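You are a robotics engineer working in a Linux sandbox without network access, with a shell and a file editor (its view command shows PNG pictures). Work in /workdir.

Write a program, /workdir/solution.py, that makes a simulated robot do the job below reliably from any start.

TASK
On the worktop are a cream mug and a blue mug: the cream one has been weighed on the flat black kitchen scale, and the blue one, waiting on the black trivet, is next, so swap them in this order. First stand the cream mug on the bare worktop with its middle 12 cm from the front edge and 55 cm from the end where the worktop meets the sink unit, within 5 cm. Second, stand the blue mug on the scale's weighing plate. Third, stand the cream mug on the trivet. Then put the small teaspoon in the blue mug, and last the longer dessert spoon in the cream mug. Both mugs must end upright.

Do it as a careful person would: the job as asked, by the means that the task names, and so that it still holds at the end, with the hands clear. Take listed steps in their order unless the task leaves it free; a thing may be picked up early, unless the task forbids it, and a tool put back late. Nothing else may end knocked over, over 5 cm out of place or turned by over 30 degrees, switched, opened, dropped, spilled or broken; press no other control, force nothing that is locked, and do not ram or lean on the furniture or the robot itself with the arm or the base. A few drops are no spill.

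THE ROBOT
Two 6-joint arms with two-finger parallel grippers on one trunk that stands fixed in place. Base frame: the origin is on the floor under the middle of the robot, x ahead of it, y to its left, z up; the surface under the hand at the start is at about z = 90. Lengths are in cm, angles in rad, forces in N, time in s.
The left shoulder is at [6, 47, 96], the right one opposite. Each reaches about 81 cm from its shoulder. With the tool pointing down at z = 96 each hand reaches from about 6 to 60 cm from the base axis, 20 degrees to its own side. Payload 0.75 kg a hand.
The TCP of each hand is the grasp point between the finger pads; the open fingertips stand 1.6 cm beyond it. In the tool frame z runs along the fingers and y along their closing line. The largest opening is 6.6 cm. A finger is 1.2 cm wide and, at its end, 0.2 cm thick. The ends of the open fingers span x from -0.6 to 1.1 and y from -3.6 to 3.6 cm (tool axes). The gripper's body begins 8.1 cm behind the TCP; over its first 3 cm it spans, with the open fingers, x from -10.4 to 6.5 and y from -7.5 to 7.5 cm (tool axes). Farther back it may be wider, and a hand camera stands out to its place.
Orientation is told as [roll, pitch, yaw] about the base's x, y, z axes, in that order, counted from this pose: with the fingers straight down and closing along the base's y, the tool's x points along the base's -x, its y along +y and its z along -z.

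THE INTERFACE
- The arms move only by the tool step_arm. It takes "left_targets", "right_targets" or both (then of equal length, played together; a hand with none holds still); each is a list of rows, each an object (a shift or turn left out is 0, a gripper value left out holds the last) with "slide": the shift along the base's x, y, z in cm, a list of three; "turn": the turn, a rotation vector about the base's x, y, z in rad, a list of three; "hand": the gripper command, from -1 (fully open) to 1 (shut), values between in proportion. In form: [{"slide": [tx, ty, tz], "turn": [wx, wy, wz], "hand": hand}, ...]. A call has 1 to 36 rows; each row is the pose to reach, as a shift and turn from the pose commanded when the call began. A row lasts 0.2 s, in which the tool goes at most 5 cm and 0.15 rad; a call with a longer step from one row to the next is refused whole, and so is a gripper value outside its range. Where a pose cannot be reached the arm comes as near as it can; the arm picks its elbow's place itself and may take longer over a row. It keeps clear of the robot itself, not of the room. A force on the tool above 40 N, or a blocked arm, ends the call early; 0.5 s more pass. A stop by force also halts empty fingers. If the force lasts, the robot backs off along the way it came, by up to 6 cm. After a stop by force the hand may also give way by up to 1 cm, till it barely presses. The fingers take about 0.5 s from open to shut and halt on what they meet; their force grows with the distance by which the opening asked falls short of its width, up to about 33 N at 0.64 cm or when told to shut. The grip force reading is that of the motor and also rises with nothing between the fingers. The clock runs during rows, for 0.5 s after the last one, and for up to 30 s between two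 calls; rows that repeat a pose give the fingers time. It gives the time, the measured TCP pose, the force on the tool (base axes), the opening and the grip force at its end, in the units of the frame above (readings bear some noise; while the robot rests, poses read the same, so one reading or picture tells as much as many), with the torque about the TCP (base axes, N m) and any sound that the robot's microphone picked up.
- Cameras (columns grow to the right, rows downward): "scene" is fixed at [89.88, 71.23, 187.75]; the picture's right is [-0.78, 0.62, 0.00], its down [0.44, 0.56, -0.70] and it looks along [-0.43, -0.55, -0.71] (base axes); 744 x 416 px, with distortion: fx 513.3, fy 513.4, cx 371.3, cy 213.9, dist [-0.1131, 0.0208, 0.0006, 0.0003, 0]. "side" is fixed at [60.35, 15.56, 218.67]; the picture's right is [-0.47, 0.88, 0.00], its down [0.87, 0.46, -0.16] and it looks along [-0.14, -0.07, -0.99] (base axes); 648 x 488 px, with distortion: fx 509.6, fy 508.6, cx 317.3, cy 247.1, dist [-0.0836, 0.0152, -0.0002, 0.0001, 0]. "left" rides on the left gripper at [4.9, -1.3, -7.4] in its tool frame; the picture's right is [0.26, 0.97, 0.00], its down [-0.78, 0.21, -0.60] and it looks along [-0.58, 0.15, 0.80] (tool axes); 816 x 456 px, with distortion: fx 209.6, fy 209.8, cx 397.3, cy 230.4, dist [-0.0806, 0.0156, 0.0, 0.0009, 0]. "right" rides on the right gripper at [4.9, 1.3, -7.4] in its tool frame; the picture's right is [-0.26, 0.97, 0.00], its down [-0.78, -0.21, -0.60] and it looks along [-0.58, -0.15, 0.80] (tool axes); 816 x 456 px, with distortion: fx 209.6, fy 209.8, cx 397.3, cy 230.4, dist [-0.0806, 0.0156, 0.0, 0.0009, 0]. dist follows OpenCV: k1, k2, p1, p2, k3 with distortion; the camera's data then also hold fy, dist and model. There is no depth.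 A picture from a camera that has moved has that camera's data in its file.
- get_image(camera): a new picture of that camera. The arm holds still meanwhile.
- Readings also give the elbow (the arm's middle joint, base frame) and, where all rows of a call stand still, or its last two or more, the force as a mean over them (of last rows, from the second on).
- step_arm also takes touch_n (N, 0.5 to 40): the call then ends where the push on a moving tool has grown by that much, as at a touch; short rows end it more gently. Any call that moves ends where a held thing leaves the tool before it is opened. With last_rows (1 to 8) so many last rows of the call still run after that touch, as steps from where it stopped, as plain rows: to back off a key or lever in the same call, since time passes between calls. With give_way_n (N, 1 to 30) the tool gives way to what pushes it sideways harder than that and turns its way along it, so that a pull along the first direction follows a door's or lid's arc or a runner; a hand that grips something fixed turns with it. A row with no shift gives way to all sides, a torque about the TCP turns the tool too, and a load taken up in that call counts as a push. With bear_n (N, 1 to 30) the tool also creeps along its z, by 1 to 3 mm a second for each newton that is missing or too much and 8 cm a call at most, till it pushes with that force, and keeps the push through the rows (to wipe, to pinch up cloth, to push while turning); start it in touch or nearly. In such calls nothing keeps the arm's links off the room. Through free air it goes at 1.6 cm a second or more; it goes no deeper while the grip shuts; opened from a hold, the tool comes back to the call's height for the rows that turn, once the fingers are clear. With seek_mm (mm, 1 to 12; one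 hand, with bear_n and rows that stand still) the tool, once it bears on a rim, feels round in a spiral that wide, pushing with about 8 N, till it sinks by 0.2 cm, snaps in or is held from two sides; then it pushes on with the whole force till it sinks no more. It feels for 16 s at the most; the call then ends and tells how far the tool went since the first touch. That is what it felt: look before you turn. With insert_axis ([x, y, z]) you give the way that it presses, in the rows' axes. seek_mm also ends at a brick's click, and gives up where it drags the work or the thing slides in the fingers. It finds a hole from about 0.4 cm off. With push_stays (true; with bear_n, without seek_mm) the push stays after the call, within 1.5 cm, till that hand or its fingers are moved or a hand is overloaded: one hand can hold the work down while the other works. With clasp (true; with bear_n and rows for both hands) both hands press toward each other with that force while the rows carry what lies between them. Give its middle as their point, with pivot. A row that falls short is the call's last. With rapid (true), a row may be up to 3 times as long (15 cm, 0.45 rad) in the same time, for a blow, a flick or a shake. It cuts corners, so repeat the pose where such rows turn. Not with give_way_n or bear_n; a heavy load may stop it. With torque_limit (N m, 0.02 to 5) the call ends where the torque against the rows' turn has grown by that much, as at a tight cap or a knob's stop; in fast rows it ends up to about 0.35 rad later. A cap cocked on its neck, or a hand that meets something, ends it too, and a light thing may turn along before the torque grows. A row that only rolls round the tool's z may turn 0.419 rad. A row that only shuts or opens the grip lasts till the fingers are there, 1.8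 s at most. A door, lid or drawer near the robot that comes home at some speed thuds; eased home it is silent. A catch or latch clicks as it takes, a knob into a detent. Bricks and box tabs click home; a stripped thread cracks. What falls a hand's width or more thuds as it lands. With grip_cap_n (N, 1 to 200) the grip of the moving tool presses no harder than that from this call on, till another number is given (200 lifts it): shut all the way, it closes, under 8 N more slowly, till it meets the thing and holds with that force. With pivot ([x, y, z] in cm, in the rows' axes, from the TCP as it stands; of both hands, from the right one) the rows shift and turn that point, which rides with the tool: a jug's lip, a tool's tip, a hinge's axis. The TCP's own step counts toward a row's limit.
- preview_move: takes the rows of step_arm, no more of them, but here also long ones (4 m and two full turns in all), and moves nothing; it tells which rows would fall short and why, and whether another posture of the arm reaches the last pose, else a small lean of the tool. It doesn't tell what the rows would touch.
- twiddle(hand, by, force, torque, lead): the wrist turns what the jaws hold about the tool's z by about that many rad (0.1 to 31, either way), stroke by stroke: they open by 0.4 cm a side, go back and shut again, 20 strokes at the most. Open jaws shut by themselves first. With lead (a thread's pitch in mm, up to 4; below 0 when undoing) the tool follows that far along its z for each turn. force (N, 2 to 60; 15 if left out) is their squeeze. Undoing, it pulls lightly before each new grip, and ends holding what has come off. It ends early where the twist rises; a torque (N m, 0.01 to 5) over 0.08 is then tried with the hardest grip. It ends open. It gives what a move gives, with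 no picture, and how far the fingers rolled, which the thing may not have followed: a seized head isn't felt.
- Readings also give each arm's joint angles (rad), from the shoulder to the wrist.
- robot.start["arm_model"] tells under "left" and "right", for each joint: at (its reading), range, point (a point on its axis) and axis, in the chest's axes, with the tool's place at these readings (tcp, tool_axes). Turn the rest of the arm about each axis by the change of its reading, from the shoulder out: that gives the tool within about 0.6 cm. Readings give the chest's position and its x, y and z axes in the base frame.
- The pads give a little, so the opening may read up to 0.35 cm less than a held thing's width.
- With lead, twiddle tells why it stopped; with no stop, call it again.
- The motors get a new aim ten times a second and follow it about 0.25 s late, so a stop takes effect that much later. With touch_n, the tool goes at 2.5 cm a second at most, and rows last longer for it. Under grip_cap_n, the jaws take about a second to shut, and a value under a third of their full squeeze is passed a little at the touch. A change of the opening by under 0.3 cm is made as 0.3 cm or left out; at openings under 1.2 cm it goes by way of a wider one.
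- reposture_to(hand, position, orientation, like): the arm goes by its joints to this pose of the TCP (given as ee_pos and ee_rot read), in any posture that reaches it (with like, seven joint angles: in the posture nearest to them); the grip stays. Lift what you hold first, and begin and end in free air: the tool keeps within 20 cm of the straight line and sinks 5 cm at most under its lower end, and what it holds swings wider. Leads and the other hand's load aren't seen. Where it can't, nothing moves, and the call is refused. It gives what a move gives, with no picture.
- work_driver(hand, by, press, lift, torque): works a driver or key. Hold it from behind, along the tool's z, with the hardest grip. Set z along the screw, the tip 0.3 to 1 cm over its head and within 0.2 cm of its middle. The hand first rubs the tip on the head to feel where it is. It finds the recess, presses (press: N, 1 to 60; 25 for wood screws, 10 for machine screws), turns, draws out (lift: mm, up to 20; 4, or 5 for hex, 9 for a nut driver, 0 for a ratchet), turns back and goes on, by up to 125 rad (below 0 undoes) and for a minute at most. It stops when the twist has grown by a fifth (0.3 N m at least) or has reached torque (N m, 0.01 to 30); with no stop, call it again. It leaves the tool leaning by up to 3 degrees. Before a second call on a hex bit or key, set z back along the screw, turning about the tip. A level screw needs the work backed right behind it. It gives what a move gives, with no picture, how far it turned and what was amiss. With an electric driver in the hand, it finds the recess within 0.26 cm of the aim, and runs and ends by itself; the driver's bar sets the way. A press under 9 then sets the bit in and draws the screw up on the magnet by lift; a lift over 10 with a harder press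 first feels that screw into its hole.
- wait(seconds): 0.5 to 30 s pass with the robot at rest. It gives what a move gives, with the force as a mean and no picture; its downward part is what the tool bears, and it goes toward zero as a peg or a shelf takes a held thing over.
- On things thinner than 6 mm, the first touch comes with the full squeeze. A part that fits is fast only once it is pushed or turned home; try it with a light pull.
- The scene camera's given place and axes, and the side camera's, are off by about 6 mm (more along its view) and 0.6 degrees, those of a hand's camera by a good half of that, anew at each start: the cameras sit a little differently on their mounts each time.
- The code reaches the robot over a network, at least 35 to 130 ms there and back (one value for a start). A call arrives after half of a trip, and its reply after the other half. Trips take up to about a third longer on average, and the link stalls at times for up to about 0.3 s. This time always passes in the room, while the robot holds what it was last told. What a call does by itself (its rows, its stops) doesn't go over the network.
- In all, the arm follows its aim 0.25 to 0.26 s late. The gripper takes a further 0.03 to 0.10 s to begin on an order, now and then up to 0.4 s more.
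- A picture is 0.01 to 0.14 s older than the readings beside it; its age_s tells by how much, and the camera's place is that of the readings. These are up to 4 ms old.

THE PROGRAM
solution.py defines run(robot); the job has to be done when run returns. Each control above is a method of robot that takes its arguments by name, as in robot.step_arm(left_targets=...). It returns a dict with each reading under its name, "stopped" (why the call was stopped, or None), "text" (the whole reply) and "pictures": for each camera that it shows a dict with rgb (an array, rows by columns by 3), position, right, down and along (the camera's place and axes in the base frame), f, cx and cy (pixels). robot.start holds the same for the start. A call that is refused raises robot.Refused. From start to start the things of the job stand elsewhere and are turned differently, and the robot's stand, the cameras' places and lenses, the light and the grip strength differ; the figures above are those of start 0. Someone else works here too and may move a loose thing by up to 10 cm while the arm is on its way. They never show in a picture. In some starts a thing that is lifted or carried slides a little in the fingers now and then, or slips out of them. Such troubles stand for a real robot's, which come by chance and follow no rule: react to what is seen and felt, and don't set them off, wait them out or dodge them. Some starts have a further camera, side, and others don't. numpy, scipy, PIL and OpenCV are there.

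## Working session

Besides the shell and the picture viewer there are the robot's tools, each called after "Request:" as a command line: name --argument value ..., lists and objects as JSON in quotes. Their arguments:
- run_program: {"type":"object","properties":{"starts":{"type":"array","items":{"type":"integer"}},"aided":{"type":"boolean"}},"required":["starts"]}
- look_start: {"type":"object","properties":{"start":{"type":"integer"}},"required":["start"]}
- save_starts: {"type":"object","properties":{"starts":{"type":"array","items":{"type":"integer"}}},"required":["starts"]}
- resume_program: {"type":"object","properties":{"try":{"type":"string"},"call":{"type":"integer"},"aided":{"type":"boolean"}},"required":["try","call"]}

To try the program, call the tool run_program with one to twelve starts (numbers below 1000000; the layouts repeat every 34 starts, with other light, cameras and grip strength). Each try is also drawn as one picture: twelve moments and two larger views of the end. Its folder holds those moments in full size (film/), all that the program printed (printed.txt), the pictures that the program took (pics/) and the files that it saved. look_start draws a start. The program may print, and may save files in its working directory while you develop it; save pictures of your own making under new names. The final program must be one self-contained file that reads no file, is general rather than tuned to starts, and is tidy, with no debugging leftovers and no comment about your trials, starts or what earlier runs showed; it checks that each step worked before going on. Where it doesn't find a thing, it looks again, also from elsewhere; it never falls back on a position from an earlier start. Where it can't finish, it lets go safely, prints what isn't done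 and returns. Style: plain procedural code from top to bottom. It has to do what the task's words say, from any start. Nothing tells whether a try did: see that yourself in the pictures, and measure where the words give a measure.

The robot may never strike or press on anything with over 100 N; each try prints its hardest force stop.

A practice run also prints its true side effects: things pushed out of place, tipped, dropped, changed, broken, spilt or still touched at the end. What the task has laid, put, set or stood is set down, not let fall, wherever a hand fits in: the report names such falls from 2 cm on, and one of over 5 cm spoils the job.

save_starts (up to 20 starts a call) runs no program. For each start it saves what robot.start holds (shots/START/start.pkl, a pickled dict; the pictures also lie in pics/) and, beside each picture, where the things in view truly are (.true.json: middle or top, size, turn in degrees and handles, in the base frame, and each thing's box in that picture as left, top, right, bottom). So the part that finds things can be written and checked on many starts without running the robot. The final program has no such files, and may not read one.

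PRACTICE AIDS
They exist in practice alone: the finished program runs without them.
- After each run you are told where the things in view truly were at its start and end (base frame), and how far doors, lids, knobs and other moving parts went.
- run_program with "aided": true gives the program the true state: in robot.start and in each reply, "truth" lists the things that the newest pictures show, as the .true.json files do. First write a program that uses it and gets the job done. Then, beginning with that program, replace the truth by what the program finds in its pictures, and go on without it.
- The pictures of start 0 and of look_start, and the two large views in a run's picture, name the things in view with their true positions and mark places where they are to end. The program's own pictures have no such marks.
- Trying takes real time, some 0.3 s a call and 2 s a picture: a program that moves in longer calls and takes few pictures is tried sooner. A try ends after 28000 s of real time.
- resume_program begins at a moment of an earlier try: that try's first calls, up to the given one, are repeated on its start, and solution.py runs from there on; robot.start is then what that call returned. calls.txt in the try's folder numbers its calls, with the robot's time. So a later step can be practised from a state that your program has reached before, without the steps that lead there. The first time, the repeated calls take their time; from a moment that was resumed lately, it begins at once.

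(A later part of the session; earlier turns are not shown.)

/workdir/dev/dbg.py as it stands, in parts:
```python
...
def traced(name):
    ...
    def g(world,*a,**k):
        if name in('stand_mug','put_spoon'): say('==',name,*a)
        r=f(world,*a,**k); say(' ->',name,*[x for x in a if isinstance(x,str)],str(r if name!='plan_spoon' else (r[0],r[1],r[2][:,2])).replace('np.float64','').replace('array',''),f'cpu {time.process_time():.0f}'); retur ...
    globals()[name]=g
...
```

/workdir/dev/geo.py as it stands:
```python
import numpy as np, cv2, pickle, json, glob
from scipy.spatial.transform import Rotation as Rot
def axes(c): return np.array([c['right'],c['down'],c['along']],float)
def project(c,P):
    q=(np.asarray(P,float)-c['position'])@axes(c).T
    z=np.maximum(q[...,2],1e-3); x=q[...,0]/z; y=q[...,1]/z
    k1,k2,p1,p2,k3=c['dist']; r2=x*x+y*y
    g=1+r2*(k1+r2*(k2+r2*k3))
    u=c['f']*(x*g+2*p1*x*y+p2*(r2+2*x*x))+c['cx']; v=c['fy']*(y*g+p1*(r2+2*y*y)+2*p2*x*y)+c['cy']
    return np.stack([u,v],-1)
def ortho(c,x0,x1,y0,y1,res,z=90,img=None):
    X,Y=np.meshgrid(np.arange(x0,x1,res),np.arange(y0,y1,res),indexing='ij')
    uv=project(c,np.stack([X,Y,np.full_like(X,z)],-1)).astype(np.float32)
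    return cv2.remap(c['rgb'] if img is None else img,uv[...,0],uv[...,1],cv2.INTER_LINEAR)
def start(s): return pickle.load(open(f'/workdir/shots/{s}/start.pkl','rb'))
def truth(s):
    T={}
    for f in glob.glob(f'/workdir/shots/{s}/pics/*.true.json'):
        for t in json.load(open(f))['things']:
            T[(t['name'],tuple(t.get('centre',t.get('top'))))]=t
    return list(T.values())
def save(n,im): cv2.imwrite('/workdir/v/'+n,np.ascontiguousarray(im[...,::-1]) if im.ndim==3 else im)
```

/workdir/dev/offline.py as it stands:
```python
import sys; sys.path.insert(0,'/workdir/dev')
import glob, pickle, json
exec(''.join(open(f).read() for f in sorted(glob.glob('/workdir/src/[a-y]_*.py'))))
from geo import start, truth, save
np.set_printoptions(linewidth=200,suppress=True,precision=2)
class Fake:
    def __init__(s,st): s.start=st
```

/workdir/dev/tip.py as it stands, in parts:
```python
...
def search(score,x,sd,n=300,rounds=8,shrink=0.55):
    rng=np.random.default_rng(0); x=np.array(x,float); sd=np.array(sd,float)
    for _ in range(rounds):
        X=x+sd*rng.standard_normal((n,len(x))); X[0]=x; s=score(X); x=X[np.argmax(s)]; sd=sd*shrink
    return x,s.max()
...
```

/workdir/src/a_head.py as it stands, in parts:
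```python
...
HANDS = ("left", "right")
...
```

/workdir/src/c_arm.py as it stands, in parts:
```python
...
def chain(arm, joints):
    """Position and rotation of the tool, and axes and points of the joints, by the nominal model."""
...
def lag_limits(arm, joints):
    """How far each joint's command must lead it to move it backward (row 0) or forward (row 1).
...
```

```bash
cd /workdir && awk '/== stand_mug blue/,/== stand_mug cream mug trivet/' runs/009_start5/log.txt | cut -c1-190; echo; awk '/== stand_mug cream mug trivet/,/pinch_rim/' runs/009_start12/log.txt | cut -c1-190; grep -h -E "T .*spoon" runs/009_start*/log.txt | awk '$NF>30' | head -60
```

```text
== stand_mug blue mug scale
 -> plan_carry blue mug scale ('right', (0.8028514559173916), 1, ([-20.55,   2.85,  -1.8 ])) cpu 11
  move l #29 x1 t=40.0 [ 39.    4.6 114. ] err [-0.01  0.11 -0.22] [ 0.2  0.2 -0.3] lag [  1.  -7. -18.  -1.  -1.   6.] w 6.56 F [-12.9, 18.1, -13.8]
  move l #30 x1 t=44.6 [ 31.  47. 116.] err [ 0.1  -0.02 -0.09] [ 0.2 -0.2  0.1] lag [ -5. -23.  -4.   0.   4.  -1.] w 6.56 F [11.0, -0.5, 7.9]
  move r #32 x1 t=50.3 [ 49.7  -5.7 114. ] err [ 0.2  -0.05 -0.25] [-0.3 -0.1 -0. ] lag [  4.  -3. -22.   0.  -4.   0.] w 6.59 F [-17.1, -16.8, -11.5]
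  move r #33 x1 t=51.8 [ 49.7  -5.7 106.8] err [-0.12  0.   -0.33] [-0.4  0.3 -0.1] lag [  0. -42.  -3.   7.  -6.  -3.] w 6.59 F [18.0, 16.1, 5.7]
  view r #34 True dp [-0.21 -0.29 -0.02] dr [-0.  -0.1  0.2] grip [-0.07 -0.31 -0.03]
  move r #35 x1 t=53.9 [ 52.6  -3.  103.8] err [-0.01  0.08 -0.07] [ 0.1 -0.   0. ] lag [  1.  -3. -23.   2.   8.  -3.] w 6.59 F [-17.4, -18.0, -6.8]
  view r #36 True dp [ 0.01 -0.02 -0.04] dr [-0.  -0.1  0.1] grip [-0.07 -0.31 -0.02]
  move r #38 x1 t=56.8 [ 52.6  -3.  100.8] err [ 0.04  0.02 -0.21] [-0.1  0.  -0.1] lag [ 1. -6. -3.  1. -3.  0.] w 3.21 F [5.2, 4.3, 7.2]
      T 39 mug (54.9, -7.4, 96.6) -90.0 1
  shut 0.78 32.9
 -> pinch_rim right blue mug True cpu 11
 -> way_for_mug blue mug [([55.  , -5.55, 94.2 ]), ([48.87,  9.09, 94.2 ]), ([34.25, 15.25, 94.2 ])] cpu 11
      T 40 mug (54.6, -4.5, 96.5) -85.0 0
   STOP 40 stopped in row 4 (right hand): the held thing left the tool; the commanded pose is now the measured one
  move r #40 x1 t=59.9 [ 52.6  -3.  102.8] err [0.03 0.19 1.53] [ 1.3 -1.2  0.3] lag [0. 0. 0. 0. 0. 0.] w 0.0 F [-8.8, -8.8, -5.6]
  move r #42 x1 t=63.6 [ 52.6  -2.8 107.9] err [0.03 0.12 0.75] [ 0.4 -0.6  0.1] lag [-1.  0. -4.  3.  0. -2.] w 3.21 F [-14.0, -15.0, -12.0]
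  move r #44 x1 t=65.9 [ 49.7  -5.5 110.4] err [-0.   -0.01  1.55] [ 1.1 -0.9  0. ] lag [  0. -32.  24.  -1. -17.   5.] w 6.59 F [18.1, 18.8, 9.6]
  view r #45 True dp [ 0.   -0.06  0.12] dr [ 0.1 -0.1  0. ] grip [-0.07 -0.31 -0.03]
 at blue mug [54.44 -2.66 91.8 ] -85 0 was [34.25 15.25 90.  ]
 -> plan_carry blue mug scale ('left', (0.9075712110370514), 1, ([ 0., -0.,  0.])) cpu 12
  move r #48 x1 t=67.9 [ 49.7  -5.6 114. ] err [-0.03 -0.11  1.22] [ 0.8 -1.1 -0.1] lag [0. 9. 3. 2. 0. 5.] w 6.59 F [-16.1, -15.1, -13.0]
  move r #52 x4 t=75.9 [ 31. -47. 116.] err [ 0.05 -0.03  0.48] [-0. -1.  0.] lag [ -3. -16.  53.   3. -30.  -4.] w 6.59 F [12.9, 0.5, 13.1]
  move l #54 x1 t=81.9 [ 52.5   3.9 114. ] err [ 0.19 -0.09 -0.11] [ 0.5  0.  -0.1] lag [  1. -22.   5.   4. -21.   1.] w 6.56 F [-15.1, 15.3, -9.1]
  move l #56 x2 t=84.6 [ 53.9   2.6 106.9] err [ 0.2  -0.02  0.07] [ 0.1 -0.5 -0.1] lag [  2. -51.  15.   1. -18.  10.] w 6.56 F [15.2, -14.6, 6.3]
  view l #57 True dp [0.04 0.04 0.02] dr [ 0.1 -0.   0.1] grip [ 0.55 -0.06 -0.11]
  move l #58 x1 t=86.8 [ 56.9  -0.1 103.9] err [ 0.07  0.14 -0.06] [0.3 0.5 0. ] lag [  4. -25.   4.  -3. -13.  13.] w 6.56 F [-20.6, 20.0, -6.7]
  view l #59 True dp [-0.04 -0.01  0.02] dr [ 0.1 -0.1 -0. ] grip [ 0.55 -0.06 -0.11]
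  move l #61 x1 t=89.9 [ 56.9  -0.1 100.9] err [ 0.16 -0.08 -0.03] [ 0.3 -0.1 -0.1] lag [  2. -62.  30.   0. -28.   7.] w 3.16 F [19.3, -18.7, 3.4]
      T 62 mug (54.5, -4.3, 96.7) -88.0 2
  shut 0.84 33.1
 -> pinch_rim left blue mug True cpu 13
 -> way_for_mug blue mug [([54.44, -2.66, 94.2 ]), ([54.8, 12.4, 94.2])] cpu 13
      T 63 mug (55.8, -5.2, 99.1) -77.0 12
  move l #63 x1 t=92.2 [ 56.9  -0.1 103.2] err [ 0.15 -0.05 -0.01] [ 0.2 -0.2 -0.1] lag [  2. -78.   3.   7. -18.   7.] w 0.51 F [-0.2, 1.4, -12.0]
      T 64 mug (56.7, 10.1, 99.4) -65.0 13
  move l #64 x1 t=95.5 [ 56.7  15.3 103.2] err [0.21 0.1  0.22] [-0.  -0.9 -0.1] lag [ -1. -64.   5.   5. -15.  11.] w 0.46 F [18.6, -12.3, -2.4]
  view l #65 True dp [-0.07  0.01 -0.13] dr [ 0.   0.2 -0.1] grip [ 0.55 -0.06 -0.11]
      T 68 mug (56.8, 10.0, 97.6) -65.0 14
  move l #68 x1 t=98.1 [ 56.7  15.3 100.2] err [0.21 0.14 1.2 ] [-0.7 -1.3  0.1] lag [  5. -15.  11.   7. -14.   5.] w 0.46 F [2.9, -0.9, 8.0]
      T 69 mug (58.5, 10.6, 96.8) -45.0 3
      T 70 mug (58.5, 11.0, 96.5) -41.0 0
  move l #70 x1 t=102.7 [ 56.9  15.5 104.9] err [-0.29 -0.06 -0.73] [ 0.5  0.6 -0.4] lag [  2. -52.  -4.   2. -10.   2.] w 3.21 F [-0.8, 0.8, -8.2]
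  move l #72 x1 t=105.2 [ 53.5  17.6 107.4] err [ 0.04  0.17 -0.1 ] [ 0.4  0.  -0. ] lag [  1. -48.   9.   6. -13.  -1.] w 6.59 F [13.0, -8.8, 0.3]
  view l #73 True dp [-0.01 -0.03 -0.  ] dr [ 0.   0.  -0.1] grip [ 0.55 -0.06 -0.11]
 at blue mug [57.1  12.21 91.8 ] -41 0 was [54.8 12.4 91.8]
 -> stand_mug blue mug scale None cpu 14
== stand_mug cream mug trivet

== stand_mug cream mug trivet
 -> plan_carry cream mug trivet ('right', (0.3839724354387525), 1, ([0., 0., 0.])) cpu 8
  move r #56 x1 t=66.1 [ 52.5  -6.7 114. ] err [ 0.05  0.06 -0.53] [-0.4  0.4  0.3] lag [ -2.  -5. -18.  -1.   3.  -2.] w 6.59 F [-20.7, -18.2, -15.0]
  move r #57 x1 t=68.4 [ 36.7 -10.4 114. ] err [-0.12 -0.09 -0.17] [-0.4  0.1  0. ] lag [ -0. -37.  -7.   4.   3.  -4.] w 6.59 F [8.2, 9.6, 3.1]
      T 58 mug (39.5, -7.0, 94.7) -90.0 0
  move r #58 x1 t=70.2 [ 36.7 -10.4 104.2] err [0.08 0.17 0.22] [ 0.3 -0.3  0.2] lag [ -3. -40.   4.   3.  -6.  -2.] w 6.59 F [12.8, 17.0, 6.3]
  view r #59 True dp [ 0.05 -0.01 -0.09] dr [-0.   0.2 -0.1] grip [ 0.5  -0.25  0.25]
 at cream mug [39.5  -5.15 90.  ] -90 0 was [42.   -9.75 90.  ]
 -> pinch_rim right cream mug False cpu 8
      T 104 teaspoon (42.3, 11.1, 109.9) 136.0 69
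      T 105 teaspoon (49.2, 4.8, 109.9) 133.0 81
      T 106 teaspoon (49.2, 4.8, 109.9) 133.0 82
      T 110 teaspoon (49.0, 4.6, 99.4) 136.0 81
      T 112 teaspoon (50.0, 3.7, 99.0) 138.0 70
      T 136 spoon (43.9, -15.3, 112.9) -139.0 68
      T 137 spoon (50.8, -10.0, 113.5) -135.0 83
      T 141 spoon (50.7, -9.8, 113.3) -137.0 82
      T 142 spoon (50.9, -9.8, 102.6) -142.0 81
      T 144 spoon (51.9, -8.8, 100.0) -141.0 55
      T 105 teaspoon (47.7, 2.9, 109.3) 166.0 63
      T 106 teaspoon (50.5, 1.1, 110.2) 135.0 69
      T 107 teaspoon (57.6, -6.5, 110.3) -49.0 98
      T 111 teaspoon (57.7, -6.4, 110.2) -47.0 99
      T 112 teaspoon (57.7, -6.3, 99.9) -46.0 98
      T 114 teaspoon (56.6, -5.0, 99.1) -49.0 112
      T 138 spoon (53.7, -26.7, 112.5) -161.0 68
      T 139 spoon (53.9, -26.7, 112.5) -158.0 69
      T 140 spoon (62.0, -23.4, 112.5) -161.0 81
      T 144 spoon (61.9, -23.5, 112.8) -160.0 81
      T 145 spoon (61.9, -23.5, 102.2) -159.0 81
      T 147 spoon (63.0, -23.1, 100.1) -159.0 55
      T 129 teaspoon (49.1, 15.9, 110.0) 143.0 69
      T 130 teaspoon (56.8, 10.8, 110.6) 142.0 82
      T 135 teaspoon (56.5, 10.5, 99.5) 145.0 81
      T 137 teaspoon (57.4, 9.7, 99.0) 142.0 71
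      T 161 spoon (48.9, -12.1, 113.4) -139.0 70
      T 162 spoon (55.9, -7.0, 113.2) -54.0 90
      T 164 spoon (55.9, -6.9, 113.2) -45.0 90
      T 166 spoon (55.8, -6.7, 113.5) 20.0 91
      T 167 spoon (55.5, -6.3, 103.3) 29.0 91
      T 169 spoon (57.5, -5.2, 100.1) -141.0 55
      T 99 teaspoon (47.7, 4.2, 111.1) 135.0 71
      T 100 teaspoon (54.1, -2.4, 110.6) 138.0 84
      T 104 teaspoon (54.2, -2.4, 110.4) 135.0 84
      T 105 teaspoon (54.3, -2.3, 99.9) 136.0 84
      T 107 teaspoon (55.2, -3.2, 99.1) 134.0 73
      T 132 spoon (44.9, -25.5, 110.8) 155.0 51
      T 133 spoon (49.5, -21.4, 113.0) -148.0 70
      T 134 spoon (56.8, -17.1, 112.9) -147.0 83
      T 138 spoon (56.8, -17.2, 113.4) -145.0 83
      T 139 spoon (56.8, -17.3, 113.4) -145.0 84
      T 140 spoon (56.9, -17.3, 102.8) -146.0 83
      T 142 spoon (57.7, -16.4, 100.1) -145.0 55
      T 133 teaspoon (49.8, 20.9, 109.6) 105.0 63
      T 134 teaspoon (51.0, 16.8, 110.7) 144.0 73
      T 135 teaspoon (58.2, 11.5, 110.6) 139.0 85
      T 139 teaspoon (58.3, 11.4, 110.4) 135.0 85
      T 140 teaspoon (58.6, 11.3, 100.4) 139.0 86
      T 142 teaspoon (59.5, 10.7, 99.2) 143.0 76
      T 172 spoon (47.8, -12.5, 111.5) -114.0 63
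      T 173 spoon (49.1, -10.8, 112.3) -142.0 70
      T 174 spoon (55.3, -5.0, 111.9) 85.0 90
      T 175 spoon (55.3, -5.0, 111.9) 82.0 90
      T 176 spoon (55.3, -4.9, 111.9) 79.0 91
      T 178 spoon (55.5, -5.4, 112.9) 119.0 90
      T 179 spoon (55.8, -5.4, 112.2) 165.0 90
      T 180 spoon (55.7, -5.3, 113.6) 104.0 90
      T 181 spoon (55.6, -5.3, 111.8) -176.0 89
      T 182 spoon (55.6, -5.5, 103.1) 63.0 92
```

```bash
cd /workdir && cat > /tmp/t.py <<'E'
exec(open('/workdir/dev/offline.py').read())
for f in sorted(glob.glob('runs/009*/calls.pkl')):
    d=pickle.load(open(f,'rb')); C=d['calls']; X=[]
    stop=[i for i,c in enumerate(C) if c[2].get('stopped')]
    seen=set()
    for L in d['looks']:
        i=L['call']
        while 'left_ft_force' not in C[i][2]: i-=1
        if i in seen: continue
        seen.add(i); r=C[i][2]
        for h in HANDS:
            arm=L['arms'][h]; p,R,ax,pt=chain(arm,arm['joints'])
            tau=np.cross(ax,p-pt)@np.array(r[h+'_ft_force'])/100+ax@np.array(r[h+'_torque'])
            lim=lag_limits(dict(arm,**{'lag bias':0,'load':0}),arm['joints'])[0]*1000
            X.append([i,h=='left',bool(stop) and i>=stop[0] and h=='right',*((arm['command']-arm['joints'])*1000),*tau,*lim])
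    X=np.array(X); ok=X[:,2]==0; out=f[5:16]
    for j in (0,1,2,4):
        A=np.c_[X[:,9+j],X[:,15+j] if j in(1,2) else np.ones(len(X))]; c=np.linalg.lstsq(A[ok],X[ok,3+j],rcond=None)[0]; res=X[:,3+j]-A@c
        out+=f' | j{j} {c} rms {res[ok].std():.1f}'
        if stop and j in(1,2,4): print(j,res[~ok][:14].round())
    print(out)
E
python /tmp/t.py
```

```text
009_start1/ | j0 [-3.39 -0.37] rms 2.6 | j1 [-3.75  0.6 ] rms 14.2 | j2 [-1.69  0.31] rms 3.7 | j4 [ 0.35 -4.11] rms 4.5
009_start12 | j0 [-1.65 -0.22] rms 1.8 | j1 [-2.33  0.37] rms 13.7 | j2 [-2.07  0.45] rms 3.9 | j4 [ 0.99 -2.75] rms 4.8
009_start15 | j0 [-2.31 -1.  ] rms 3.4 | j1 [-3.12  0.57] rms 13.3 | j2 [-1.18  0.35] rms 6.0 | j4 [-0.34 -2.58] rms 5.9
009_start2/ | j0 [-0.88 -0.08] rms 3.0 | j1 [-1.87  0.46] rms 13.4 | j2 [-1.83  0.39] rms 5.3 | j4 [ 0.1  -2.41] rms 6.3
1 [-5.  1.  2.  5.  6. 52. 51. 64.  5. -3.  1. 44. 34. 31.]
2 [ 21.  48.  49.  49.  49.   4.   4. -12.   5.  53.  51.  14.  16.  17.]
4 [-12. -27. -25. -25. -23.  -2. -16.  11.   4. -27. -27.  -3.  -5.  -5.]
009_start5/ | j0 [-4.42  0.27] rms 3.6 | j1 [-2.52  0.74] rms 13.7 | j2 [-1.37  0.25] rms 7.3 | j4 [ 1.   -1.15] rms 9.8
009_start8/ | j0 [0.29 0.63] rms 2.6 | j1 [-2.11  0.43] rms 12.7 | j2 [-1.76  0.39] rms 3.9 | j4 [ 0.26 -3.19] rms 4.4
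```

```bash
cd /workdir && awk '/pinch_handle dessert/,0' runs/009_start15/log.txt | cut -c1-190 | head -30; cat > /tmp/t.py <<'E'
import re,glob,numpy as np
for f in sorted(glob.glob('runs/009*/log.txt')):
    E=[]
    for l in open(f):
        m=re.search(r'move (.) #(\d+) x(\d).*?err \[(.*?)\] \[(.*?)\]',l)
        if m: E.append([int(m[2]),int(m[3]),*map(float,m[4].split()),*map(float,m[5].split())])
    E=np.array(E); e=np.linalg.norm(E[:,2:5],axis=1)
    print(f,len(E),'rep',(E[:,1]>1).sum(),'med',np.median(e).round(2),'big',[(int(a),b.round(1)) for a,b in zip(E[e>0.75,0],E[e>0.75,4])],'rot',np.abs(E[:,5:]).max().round(1))
E
python /tmp/t.py | sed 's/np.float64//g'; grep -h "T .* mug" runs/009*/log.txt | awk '{print $NF}' | sort -n | uniq -c
```

```text
 -> pinch_handle dessert spoon cream mug right cpu 20
  move l #157 x1 t=220.5 [ 39.2  10.8 114. ] err [ 0.18 -0.04 -0.03] [0.2 0.  0.3] lag [ 2. -6.  2.  4. -8. -2.] w 6.54 F [1.1, -1.6, 7.7]
  view l #158 True dp [-0.01 -0.07  0.04] dr [-0.  -0.1 -0.2] grip [ 0.66  0.28 -0.62]
      T 159 spoon (35.1, -30.2, 93.4) 149.0 2
  move r #159 x1 t=222.1 [ 37.1 -31.5  94.6] err [-0.08 -0.06 -0.4 ] [ 0.   0.5 -0.2] lag [  4. -37. -18.  -5.   8.   8.] w 0.8 F [-1.6, 0.0, -9.6]
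      T 160 spoon (35.3, -30.1, 104.4) 149.0 2
  move r #160 x1 t=224.3 [ 37.1 -31.5 105. ] err [0.08 0.06 0.16] [ 0.2  0.2 -0.3] lag [  4. -38.  -8.  -6.   0.   6.] w 0.8 F [-0.5, 0.2, -10.4]
      T 161 spoon (48.9, -12.1, 113.4) -139.0 70
  move r #161 x1 t=231.0 [ 48.5 -12.5 115.2] err [ 0.   -0.02  0.22] [-0.4 -0.5 -0. ] lag [ -1.  -5. -12.  20.  -7. -17.] w 0.76 F [-5.4, -6.5, -0.5]
      T 162 spoon (55.9, -7.0, 113.2) -54.0 90
  move r #162 x1 t=233.2 [ 54.7  -7.5 115.2] err [ 0.25 -0.3  -0.25] [-0.5  0.4 -0.3] lag [  4.  -5. -17.   0. -17.  -0.] w 0.76 F [-14.0, -11.4, -2.0]
  view l #163 True dp [ 0.01 -0.01 -0.04] dr [0.  0.1 0. ] grip [ 0.66  0.28 -0.62]
      T 164 spoon (55.9, -6.9, 113.2) -45.0 90
      T 166 spoon (55.8, -6.7, 113.5) 20.0 91
  move r #166 x1 t=235.1 [ 54.7  -7.5 115.2] err [0.11 0.02 0.06] [ 0.1 -0.3  0.1] lag [  5.  -8. -13.  14. -10. -10.] w 0.76 F [-11.6, -7.5, -1.2]
      T 167 spoon (55.5, -6.3, 103.3) 29.0 91
  move r #167 x1 t=238.1 [ 54.7  -7.5 104.7] err [-0.15  0.34  0.36] [ 0.3 -0.5  0.3] lag [-1. -5. -1. -3. -8.  5.] w 0.76 F [2.7, 1.9, 7.3]
  view l #168 True dp [-0.01 -0.03  0.05] dr [-0. -0. -0.] grip [ 0.66  0.28 -0.62]
      T 169 spoon (57.5, -5.2, 100.1) -141.0 55
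  move r #170 x1 t=244.9 [ 46.8 -13.5 107.9] err [-0.03  0.2   0.91] [ 0.7 -1.1  0.1] lag [ -2. -38.   3.  -3.  -4.   4.] w 6.54 F [11.9, 11.0, -4.3]
  view l #171 True dp [ 0.05  0.05 -0.06] dr [ 0.1 -0.   0.1] grip [ 0.66  0.28 -0.62]
 spoon [{'name': 'spoon', 'centre': [57.5, -5.2, 100.1], 'size': [18.9, 3.9, 1.8], 'yaw': -141.0, 'tilt': 55, 'foot_top_z': [91.8, 108.3], 'handles': [[58.7, -4.2, 102.2]]}]
 -> spoon_is_in right dessert spoon cream mug True cpu 22
 -> put_spoon dessert spoon cream mug None cpu 22
  move l #173 x1 t=249.7 [ 31.  47. 116.] err [ 0.12 -0.02 -0.19] [ 0.1  0.6 -0.1] lag [ -6. -25.   0.   2.   1.  -3.] w 6.54 F [8.6, -0.8, 3.9]
  move r #174 x1 t=251.1 [ 46.7 -13.3 114. ] err [-0.03 -0.1  -0.09] [-0.2  0.3 -0.1] lag [ -2. -36. -19.  -5.  -3.   2.] w 6.54 F [0.1, -0.9, -10.1]
  move r #175 x1 t=256.5 [ 31. -47. 116.] err [ 0.01  0.15 -0.03] [ 0.1 -0.4 -0.1] lag [ -6.  -1. -16.  -3.   6.  -3.] w 6.54 F [-8.6, 0.2, -11.7]
runs/009_start1/log.txt 63 rep 3 med 0.17 big [(76, (0.8))] rot 0.8
runs/009_start12/log.txt 65 rep 2 med 0.25 big [(15, (0.7)), (20, (1.0)), (40, (0.8)), (45, (2.4)), (77, (0.8))] rot 2.4
runs/009_start15/log.txt 77 rep 2 med 0.27 big [(6, (-0.7)), (18, (0.7)), (23, (0.8)), (42, (-0.8)), (170, (0.9))] rot 1.1
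runs/009_start2/log.txt 63 rep 4 med 0.22 big [(21, (0.9)), (71, (0.8))] rot 0.9
runs/009_start5/log.txt 74 rep 13 med 0.33 big [(40, (1.5)), (42, (0.8)), (44, (1.6)), (48, (1.2)), (68, (1.2)), (70, (-0.7)), (90, (-0.8)), (93, (2.0)), (100, (1.1)), (170, (-0.1)), (174, (-0.7)), (182, (1.0)), (185, (1.7))] rot 3.0
runs/009_start8/log.txt 62 rep 4 med 0.23 big [(19, (1.0)), (44, (0.9))] rot 1.4
     35 0
     22 1
     17 2
      9 3
      4 4
      1 5
      2 6
      6 7
      4 8
      2 10
      2 11
      1 12
      1 13
      1 14
```

```bash
cd /workdir && awk '/== stand_mug cream mug None/,/== stand_mug cream mug trivet/' runs/009_start12/log.txt | grep -v view | cut -c1-190
```

```text
== stand_mug cream mug None
 -> plan_carry cream mug ('right', (0.8028514559173916), 1, ([0., 0., 0.])) cpu 5
  move r #6 x1 t=9.2 [ 52.9  -7.2 114. ] err [ 0.05  0.15 -0.17] [ 0.  -0.1  0.2] lag [ -2.  -1. -24.   1.   2.  -2.] w 6.59 F [-21.5, -17.4, -13.3]
  move r #7 x1 t=10.9 [ 54.5  -5.9 106.8] err [-0.03 -0.06 -0.39] [-0.6  0.3  0.4] lag [-0. -4. -1. -2. -6.  7.] w 6.59 F [4.7, 2.1, 7.4]
  move r #9 x1 t=12.9 [ 57.5  -3.4 103.8] err [0.06 0.   0.07] [ 0.  -0.  -0.3] lag [ -0.  -6. -15.   3.   1.  -2.] w 6.59 F [-25.4, -21.8, -9.6]
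  move r #12 x1 t=16.0 [ 57.5  -3.4 100.8] err [ 0.05 -0.04 -0.65] [-0.5  0.3 -0.2] lag [ -0. -53.  -3.   9.  -3. -11.] w 3.2 F [27.3, 22.1, 3.6]
  move r #13 x1 t=17.1 [ 57.5  -3.4 100.8] err [-0.01  0.07 -0.42] [-0.3  0.1  0.3] lag [ -0. -52. -18.   2.  -3.   1.] w 3.2 F [-2.0, -0.8, -9.4]
      T 14 mug (59.8, -7.8, 96.6) -90.0 1
  shut 0.78 33.3
 -> pinch_rim right cream mug True cpu 5
 -> way_for_mug cream mug [([59.8 , -6.05, 94.2 ]), ([ 41.25, -10.25,  94.2 ])] cpu 5
      T 15 mug (60.0, -7.7, 99.5) -88.0 4
  move r #15 x1 t=19.4 [ 57.5  -3.4 103. ] err [-0.13  0.05  0.74] [ 0.8 -0.3 -0.1] lag [ -0. -55. -33.  -2.   2.   1.] w 0.74 F [-1.8, -2.0, -12.4]
      T 16 mug (42.0, -11.8, 99.1) -78.0 4
  move r #16 x1 t=23.4 [ 38.5  -8.  103. ] err [ 0.25 -0.03  0.18] [ 0.6 -0.3 -0.3] lag [  4. -49.  -4.  -5.  -4.  -3.] w 0.72 F [15.1, 15.6, -0.8]
      T 20 mug (42.1, -11.2, 95.0) -76.0 8
  move r #20 x1 t=26.5 [38.5 -8.  98.2] err [-0.09  0.29  0.97] [ 1.  -0.9  0.4] lag [-2.  3.  1. -8. -3.  5.] w 0.66 F [0.2, 0.8, 10.5]
      T 21 mug (42.1, -11.6, 94.7) -88.0 0
  move r #22 x1 t=31.0 [ 38.5  -7.7 102.7] err [-0.12  0.11  0.05] [-0.   0.4 -0.3] lag [ -1. -38. -14.  13.  -4. -16.] w 3.18 F [0.7, -0.7, -10.5]
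  move r #24 x1 t=33.5 [ 35.9 -10.8 105.2] err [0.02 0.15 0.09] [-0.2 -0.   0.2] lag [ -3. -38.   8.   2.  -8.  -2.] w 6.59 F [11.6, 13.1, 1.4]
 at cream mug [42.   -9.75 90.  ] -87 0 was [ 41.25 -10.25  90.  ]
 -> stand_mug cream mug None cpu 6
== stand_mug blue mug scale
 -> plan_carry blue mug scale ('right', (0.7504915783575618), 1, ([-1.81, -1.38, -0.  ])) cpu 6
  move r #31 x1 t=37.3 [ 35.9 -10.7 114. ] err [-0.06  0.06  0.19] [ 0.9 -0.4 -0.1] lag [ -3. -30. -27.   1.  13.   2.] w 6.59 F [-0.5, 2.1, -9.0]
  move r #32 x1 t=40.1 [ 54.8 -22.7 114. ] err [ 0.02 -0.08  0.37] [ 0.1 -0.2 -0.3] lag [ -2.  -4. -14.   1.  -1.  -1.] w 6.59 F [-3.1, -1.1, 0.7]
  move r #33 x1 t=41.8 [ 54.8 -22.7 106.8] err [-0.29 -0.21 -0.35] [-0.5  0.8  0.1] lag [-1. -1. -3.  2. -7. -0.] w 6.59 F [2.8, 2.2, 8.1]
  move r #35 x1 t=43.8 [ 58.4 -20.9 103.8] err [-0.14  0.2   0.11] [ 0.4 -0.   0.1] lag [  1.   1. -20.  -5.  -2.   5.] w 6.59 F [-12.4, -5.5, -0.8]
  move r #38 x1 t=46.9 [ 58.4 -20.9 100.8] err [ 0.02  0.08 -0.15] [-0.1  0.4 -0.3] lag [ -5.  -6.   7.   5. -11.  -6.] w 3.18 F [3.4, 2.0, 6.6]
      T 39 mug (60.1, -25.9, 96.6) -89.0 1
  shut 0.67 33.7
 -> pinch_rim right blue mug True cpu 7
 -> way_for_mug blue mug [([ 60.  , -24.05,  94.2 ]), ([57.99, -7.48, 94.2 ])] cpu 7
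      T 40 mug (61.6, -25.9, 98.9) -84.0 7
  move r #40 x1 t=49.4 [ 58.4 -20.9 103. ] err [0.08 0.16 0.85] [ 0.6 -1.1 -0.1] lag [ -5. -48. -24.   6.   3. -11.] w 0.5 F [1.2, 0.1, -10.5]
      T 41 mug (59.5, -8.1, 96.7) -67.0 7
  move r #41 x1 t=52.9 [ 55.7  -4.8 103. ] err [-0.08  0.06 -0.09] [ 0.2  0.1 -0.1] lag [  2.  -4. -33.   2.   7. -10.] w 0.42 F [-14.5, -13.5, -4.8]
      T 45 mug (59.7, -8.1, 96.6) -66.0 1
  move r #45 x1 t=55.5 [ 55.7  -4.8 100. ] err [-0.07  0.71  2.43] [ 2.2 -2.4  0.4] lag [-5. 17. 13.  3.  4. -6.] w 0.4 F [12.7, 10.7, 21.1]
      T 46 mug (58.8, -8.8, 96.6) -74.0 0
  move r #47 x1 t=60.0 [ 55.6  -4.1 105.9] err [ 0.05  0.06 -0.66] [-0.3  0.8 -0.2] lag [  1. -52. -14.   2.   2.  -0.] w 3.23 F [-1.4, -1.6, -9.4]
  move r #49 x1 t=62.6 [ 52.6  -6.7 108.4] err [-0.03  0.04 -0.15] [-0.   0.4 -0.3] lag [ -3. -49.   3.   4.  -8. -15.] w 6.59 F [20.9, 18.4, 8.2]
 at blue mug [58.29 -6.92 91.8 ] -74 0 was [57.99 -7.48 91.8 ]
 -> stand_mug blue mug scale None cpu 8
== stand_mug cream mug trivet
```

```bash
cd /workdir && ls -la src dev && cat src/a_head.py src/b_geom.py
```

```text
dev:
total 161820
drwxr-xr-x 2 agent agent      4096 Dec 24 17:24 .
drwxr-xr-x 9 agent agent      4096 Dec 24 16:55 ..
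-rw-r--r-- 1 agent agent       933 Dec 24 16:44 an1.py
-rw-r--r-- 1 agent agent      1079 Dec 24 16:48 an2.py
-rw-r--r-- 1 agent agent      1141 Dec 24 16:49 an3.py
-rw-r--r-- 1 agent agent      2470 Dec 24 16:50 an4.py
-rw-r--r-- 1 agent agent      2259 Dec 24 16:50 an5.py
-rw-r--r-- 1 agent agent      1942 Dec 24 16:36 base.py
-rw-r--r-- 1 agent agent 164491619 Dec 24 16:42 bundles.pkl
-rw-r--r-- 1 agent agent      3953 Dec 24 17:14 dbg.py
-rw-r--r-- 1 agent agent      1185 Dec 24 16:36 e1.py
-rw-r--r-- 1 agent agent       864 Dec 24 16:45 e2.py
-rw-r--r-- 1 agent agent      2010 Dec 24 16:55 e3.py
-rw-r--r-- 1 agent agent      1887 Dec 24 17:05 e4.py
-rw-r--r-- 1 agent agent      1188 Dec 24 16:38 geo.py
-rw-r--r-- 1 agent agent       824 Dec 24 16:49 kin.py
-rw-r--r-- 1 agent agent       195 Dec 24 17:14 mk.sh
-rw-r--r-- 1 agent agent     59804 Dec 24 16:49 obs.pkl
-rw-r--r-- 1 agent agent       299 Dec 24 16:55 offline.py
-rw-r--r-- 1 agent agent      1405 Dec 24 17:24 plans.py
-rw-r--r-- 1 agent agent   1048928 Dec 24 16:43 refmap.npy
-rw-r--r-- 1 agent agent      6645 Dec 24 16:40 reg.py
-rw-r--r-- 1 agent agent       519 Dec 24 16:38 sheet.py
-rw-r--r-- 1 agent agent      2222 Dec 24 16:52 tip.py
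-rw-r--r-- 1 agent agent      1962 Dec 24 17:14 truthfind.py

src:
total 60
drwxr-xr-x 2 agent agent  4096 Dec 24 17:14 .
drwxr-xr-x 9 agent agent  4096 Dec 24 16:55 ..
-rw-r--r-- 1 agent agent  2149 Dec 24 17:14 a_head.py
-rw-r--r-- 1 agent agent 10388 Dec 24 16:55 b_geom.py
-rw-r--r-- 1 agent agent 13446 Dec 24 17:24 c_arm.py
-rw-r--r-- 1 agent agent 19335 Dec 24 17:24 e_job.py
"""Swap two mugs between a kitchen scale and a trivet, then put a spoon in each.

The speckle of the worktop serves as a map: every hand picture is matched to it, which
gives the true pose of the hand and calibrates the arm. Things are found by fitting their
shapes to the pictures. Mugs are carried by a pinch on the rim, spoons by the handle's end.
Lengths are in cm and angles in rad, in the base frame.
"""
import cv2
import numpy as np
from scipy.optimize import least_squares
from scipy.spatial.transform import Rotation

HANDS = ("left", "right")
UP = np.array([0.0, 0.0, 1.0])
TOP = 90.0                          # height of the worktop
AREA = (14, 92, -70, 76)            # mapped part of its plane: x from, x to, y from, y to
CELL = 0.2                          # cell size of the speckle map

JOINTS = [0, 1, 3, 4, 5, 6]         # the readings that belong to real joints
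TOOL_DOWN = np.diag([-1.0, 1.0, -1.0])
FULL_OPENING = 6.6
FINGERTIP = 1.6                     # how far the fingers stand beyond the grasp point
FINGER_OUTLINE = np.array([[0.94, 4.32, -0.5], [0.52, 3.33, 1.6], [-0.45, 3.3, 1.6], [-0.82, 3.3, -0.5]])

GRIPPER = np.array([[0, -3.5, -4.5, 2.0], [0, 3.5, -4.5, 2.0], [0, -5.5, -9.6, 2.4], [0, 5.5, -9.6, 2.4],
                    [4.9, 0, -8.3, 2.8], [-7.6, 0, -10.5, 3.2], [-3, 0, -10, 2.6], [0, 0, -15, 3.5],
                    [0, 0, -20, 3.5], [0, 0, 0, 1.6]])         # as balls: x, y, z in the tool frame, radius
SAFE_HEIGHT = 114.0                 # at which a hand clears the mugs and the spoons in them

MUGS = ("cream mug", "blue mug")
MUG_RADIUS, MUG_WALL, MUG_HEIGHT, MUG_FLOOR, MUG_HANDLE = 3.9, 0.4, 9.5, 1.0, 7.7
STAND_HEIGHT = 1.8                  # of both the scale and the trivet
SCALE_BODY = np.array([[-12.8, -8.5], [9.2, 8.5]])             # corners, from the middle of its plate
TRIVET_RADIUS = 9.0
SPOONS = {"teaspoon": (14.0, 2.9), "dessert spoon": (18.9, 3.9)}       # length and width
SPOON_GRIP = 11.8                   # from the tip of the bowl
PARKING = (12.0, 55.0)              # from the front edge and from the sink end


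class Trouble(Exception):
    """A step cannot be done."""


# ---------------------------------------------------------------- geometry and cameras

def turn(vector):
    return Rotation.from_rotvec(vector).as_matrix()


def turn_of(matrix):
    return Rotation.from_matrix(matrix).as_rotvec()


def level(angle):
    """Level unit vector(s) at this heading."""
    return np.stack([np.cos(angle), np.sin(angle), np.zeros_like(angle)], -1)


def wrap(angle):
    return (angle + np.pi) % (2 * np.pi) - np.pi


def at_height(xy, z):
    xy = np.asarray(xy, float)[..., :2]
    return np.concatenate([xy, np.full(xy.shape[:-1] + (1,), z)], -1)


def length(vectors):
    return np.linalg.norm(vectors, axis=-1)


def blur(image, sigma):
    return cv2.GaussianBlur(image, (0, 0), sigma)


def sample(image, pixels):
    """Values of an image at an array of (column, row) positions."""
    grid = pixels.reshape(-1, pixels.shape[-2], 2).astype(np.float32)
    values = cv2.remap(image, grid, None, cv2.INTER_LINEAR, borderMode=cv2.BORDER_REPLICATE)
    return values.reshape(pixels.shape[:-1] + image.shape[2:])


def climb(score, guess, spread, rounds=8, tries=300):
    """Maximise a vectorised score by a narrowing random search. Gives the place and its score."""
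    random = np.random.default_rng(0)
    best, spread = np.array(guess, float), np.array(spread, float)
    for _ in range(rounds):
        trials = best + spread * random.standard_normal((tries, len(best)))
        trials[0] = best
        scores = score(trials)
        best, spread = trials[np.argmax(scores)], spread * 0.6
    return best, scores.max()


def camera_of(picture):
    u, _, vt = np.linalg.svd(np.array([picture["right"], picture["down"], picture["along"]], float))
    return {"rgb": np.ascontiguousarray(picture["rgb"], np.uint8), "axes": u @ vt,
            "position": np.array(picture["position"], float),
            "focal": np.array([picture["f"], picture.get("fy", picture["f"])], float),
            "centre": np.array([picture["cx"], picture["cy"]], float),
            "dist": np.array(picture.get("dist", np.zeros(5)), float)}


def shifted(camera, change):
    """The camera turned by change[:3] and moved by change[3:]."""
    return dict(camera, axes=camera["axes"] @ turn(change[:3]).T, position=camera["position"] + change[3:])


def project(camera, points):
    local = (points - camera["position"]) @ camera["axes"].T
    depth = np.maximum(local[..., 2], 1e-3)
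    x, y = local[..., 0] / depth, local[..., 1] / depth
    k1, k2, p1, p2, k3 = camera["dist"]
    r2 = np.minimum(x * x + y * y, 9.0)
    gain = 1 + r2 * (k1 + r2 * (k2 + r2 * k3))
    bent = np.stack([x * gain + 2 * p1 * x * y + p2 * (r2 + 2 * x * x),
                     y * gain + 2 * p2 * x * y + p1 * (r2 + 2 * y * y)], -1)
    return np.clip(bent * camera["focal"] + camera["centre"], -3000, 3000)


def in_picture(camera, pixels):
    rows, columns = camera["rgb"].shape[:2]
    return ((pixels > 1) & (pixels < [columns - 2, rows - 2])).all(-1)


def on_worktop(position, rays):
    return position[:2] + rays[:, :2] * (TOP - position[2]) / np.minimum(rays[:, 2:], -1e-3)


def grid_of(box, cell, z):
    """Middles of the cells of a level box; rows run along x and columns along y."""
    xs = np.arange(box[0] + cell / 2, box[1], cell)
    ys = np.arange(box[2] + cell / 2, box[3], cell)
    return at_height(np.stack(np.meshgrid(xs, ys, indexing="ij"), -1), z)


def gray_of(camera):
    return cv2.cvtColor(camera["rgb"], cv2.COLOR_RGB2GRAY).astype(np.float32)


# ---------------------------------------------------------------- true camera poses from the speckle

def speckle(camera, box):
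    """The fine pattern of the worktop as seen from above, at unit contrast; zero out of view."""
    pixels = project(camera, grid_of(box, CELL / 2, TOP))
    image = cv2.resize(sample(gray_of(camera), pixels), None, fx=0.5, fy=0.5, interpolation=cv2.INTER_AREA)
    fine = blur(image, 0.6) - blur(image, 2.0)
    return fine / np.sqrt(blur(fine * fine, 3) + 0.7) * in_picture(camera, pixels[::2, ::2])


def speckle_matches(camera, chart, search, box, step=3.0):
    """Patches of a picture: where its pose puts them, where the map has them, and how well they match."""
    pattern = speckle(camera, box)
    size, margin, stride = round(5.0 / CELL), round(search / CELL), round(step / CELL)
    chart = np.pad(chart, margin)[round((box[0] - AREA[0]) / CELL):, round((box[2] - AREA[2]) / CELL):]
    found = []
    for i in range(0, pattern.shape[0] - size, stride):
        for j in range(0, pattern.shape[1] - size, stride):
            patch = pattern[i:i + size, j:j + size]
            if patch.std() < 0.6 or not patch.all():
                continue
            window = chart[i:i + size + 2 * margin, j:j + size + 2 * margin]
            fit = cv2.matchTemplate(window, patch, cv2.TM_CCORR) / (patch.size * patch.std())
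            _, peak, _, (column, row) = cv2.minMaxLoc(fit)
            if peak < 0.36 or min(row, column) == 0 or max(row, column) == 2 * margin:
                continue
            near = fit[row - 1:row + 2, column - 1:column + 2]
            skew = (near[2, 0] + near[0, 2] - near[2, 2] - near[0, 0]) / 4
            bend = np.array([[2 * peak - near[0, 1] - near[2, 1], skew], [skew, 2 * peak - near[1, 0] - near[1, 2]]])
            if np.linalg.eigvalsh(bend)[0] < 0.06 * peak:
                continue
            fraction = np.linalg.solve(bend, [near[2, 1] - near[0, 1], near[1, 2] - near[1, 0]]) / 2
            seen = np.array([box[0], box[2]]) + (np.array([i, j]) + size / 2) * CELL
            found.append([*seen, *(seen + (np.array([row, column]) - margin + fraction) * CELL), peak])
    found = np.array(found).reshape(-1, 5)
    return found[:, :2], found[:, 2:4], found[:, 4]


def box_seen(camera):
    """The part of the map that is near enough to a camera for its speckle to show."""
    x, y = np.round(camera["position"][:2])
    reach = 200 if camera["position"][2] > TOP + 60 else 45
    return max(AREA[0], x - reach), min(AREA[1], x + reach), max(AREA[2], y - reach), min(AREA[3], y + reach)


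def slant_noise(rays):
    """Relative uncertainty of a point on the worktop that is seen along these rays."""
    return (0.6 + 0.25 * (length(rays) / rays[:, 2]) ** 2)[:, None]


def register(camera, chart, searches):
    """The camera at the pose where its picture matches the map, or None."""
    random = np.random.default_rng(0)
    prior = 1 / np.repeat([0.08, 1.5], 3)
    change = np.zeros(6)
    for search in searches:
        current = shifted(camera, change)
        seen, true, quality = speckle_matches(current, chart, search, box_seen(camera))
        if len(seen) < 6:
            return None
        rays = at_height(seen, TOP) - current["position"]
        noise, rays = slant_noise(rays), rays @ turn(change[:3])

        def miss(x):
            return (on_worktop(camera["position"] + x[3:], rays @ turn(x[:3]).T) - true) / noise

        error = miss(change)
        slope = np.stack([(miss(change + 1e-4 * v) - error) / 1e-4 for v in np.eye(6)], -1)
        triples = random.choice(len(seen), (400, 3), p=quality ** 4 / (quality ** 4).sum())
        a, b = slope[triples].reshape(-1, 6, 6) / 0.1, error[triples].reshape(-1, 6, 1) / 0.1
        steps = -np.linalg.solve(a.mT @ a + np.diag(prior ** 2), a.mT @ b + (prior ** 2 * change)[:, None])[..., 0]
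        tolerance = 0.15 + 0.05 * search
        left = length(error + np.einsum("nij,kj->kni", slope, steps))
        best = np.argmax(np.maximum(1 - (left / tolerance) ** 2, 0) @ quality)
        good, change = left[best] < tolerance, change + steps[best]
        for _ in range(2):
            fit = least_squares(lambda x: np.r_[miss(x)[good].ravel() / 0.05, x * prior], change, loss="soft_l1")
            change = fit.x
            good = length(miss(change)) < tolerance
    if good.sum() < max(12, 0.5 * len(good)):
        return None
    return dict(shifted(camera, change), doubt=4 * np.linalg.inv(fit.jac.T @ fit.jac))


def adjust_together(given, tools):
    """Poses of all cameras at which their views of the worktop agree and stray least from those given."""
    changes = {name: np.zeros(6) for name in given}
    for searches in ((6, 1.6), (0.8,)):
        scene = shifted(given["scene"], changes["scene"])
        chart, pairs = speckle(scene, AREA), {}
        for name in sorted(set(given) - {"scene"}):
            camera = register(shifted(given[name], changes[name]), chart, searches)
            if camera is None:
                continue
            changes[name] = np.r_[turn_of(camera["axes"].T @ given[name]["axes"]),
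                                  camera["position"] - given[name]["position"]]
            seen, true, _ = speckle_matches(camera, chart, 0.8, box_seen(camera), 3.0 if name in tools else 5.0)
            good = length(seen - true) < 0.35
            own = at_height(seen[good], TOP) - camera["position"]
            other = at_height(true[good], TOP) - scene["position"]
            pairs[name] = own @ turn(changes[name][:3]), other @ turn(changes["scene"][:3]), 0.03 * slant_noise(own)
        names = ["scene", *pairs]

        def misses(vector):
            trial = dict(zip(names, vector.reshape(-1, 6)))
            place = {name: given[name]["position"] + trial[name][3:] for name in names}
            size = (place["scene"][2] - TOP) / (scene["position"][2] - TOP)
            parts = []
            for name, (own, other, noise) in pairs.items():
                gap = (on_worktop(place[name], own @ turn(trial[name][:3]).T)
                       - on_worktop(place["scene"], other @ turn(trial["scene"][:3]).T))
                parts.append((gap / noise / size).ravel())
            for name, x in trial.items():
                if name in tools:
                    lever = tools[name] - given[name]["position"]
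                    parts += [x[:3] / 0.05, (x[3:] + turn(x[:3]) @ lever - lever) / 0.4]
                else:
                    parts += [x[:3] / 0.007, given[name]["axes"] @ x[3:] / [0.5, 0.5, 0.9]]
            return np.concatenate(parts)

        fit = least_squares(misses, np.concatenate([changes[name] for name in names]), loss="soft_l1", f_scale=2,
                            x_scale=np.tile(np.repeat([0.01, 1], 3), len(names)))
        changes.update(zip(names, fit.x.reshape(-1, 6)))
    return {name: shifted(given[name], changes[name]) for name in names}
```

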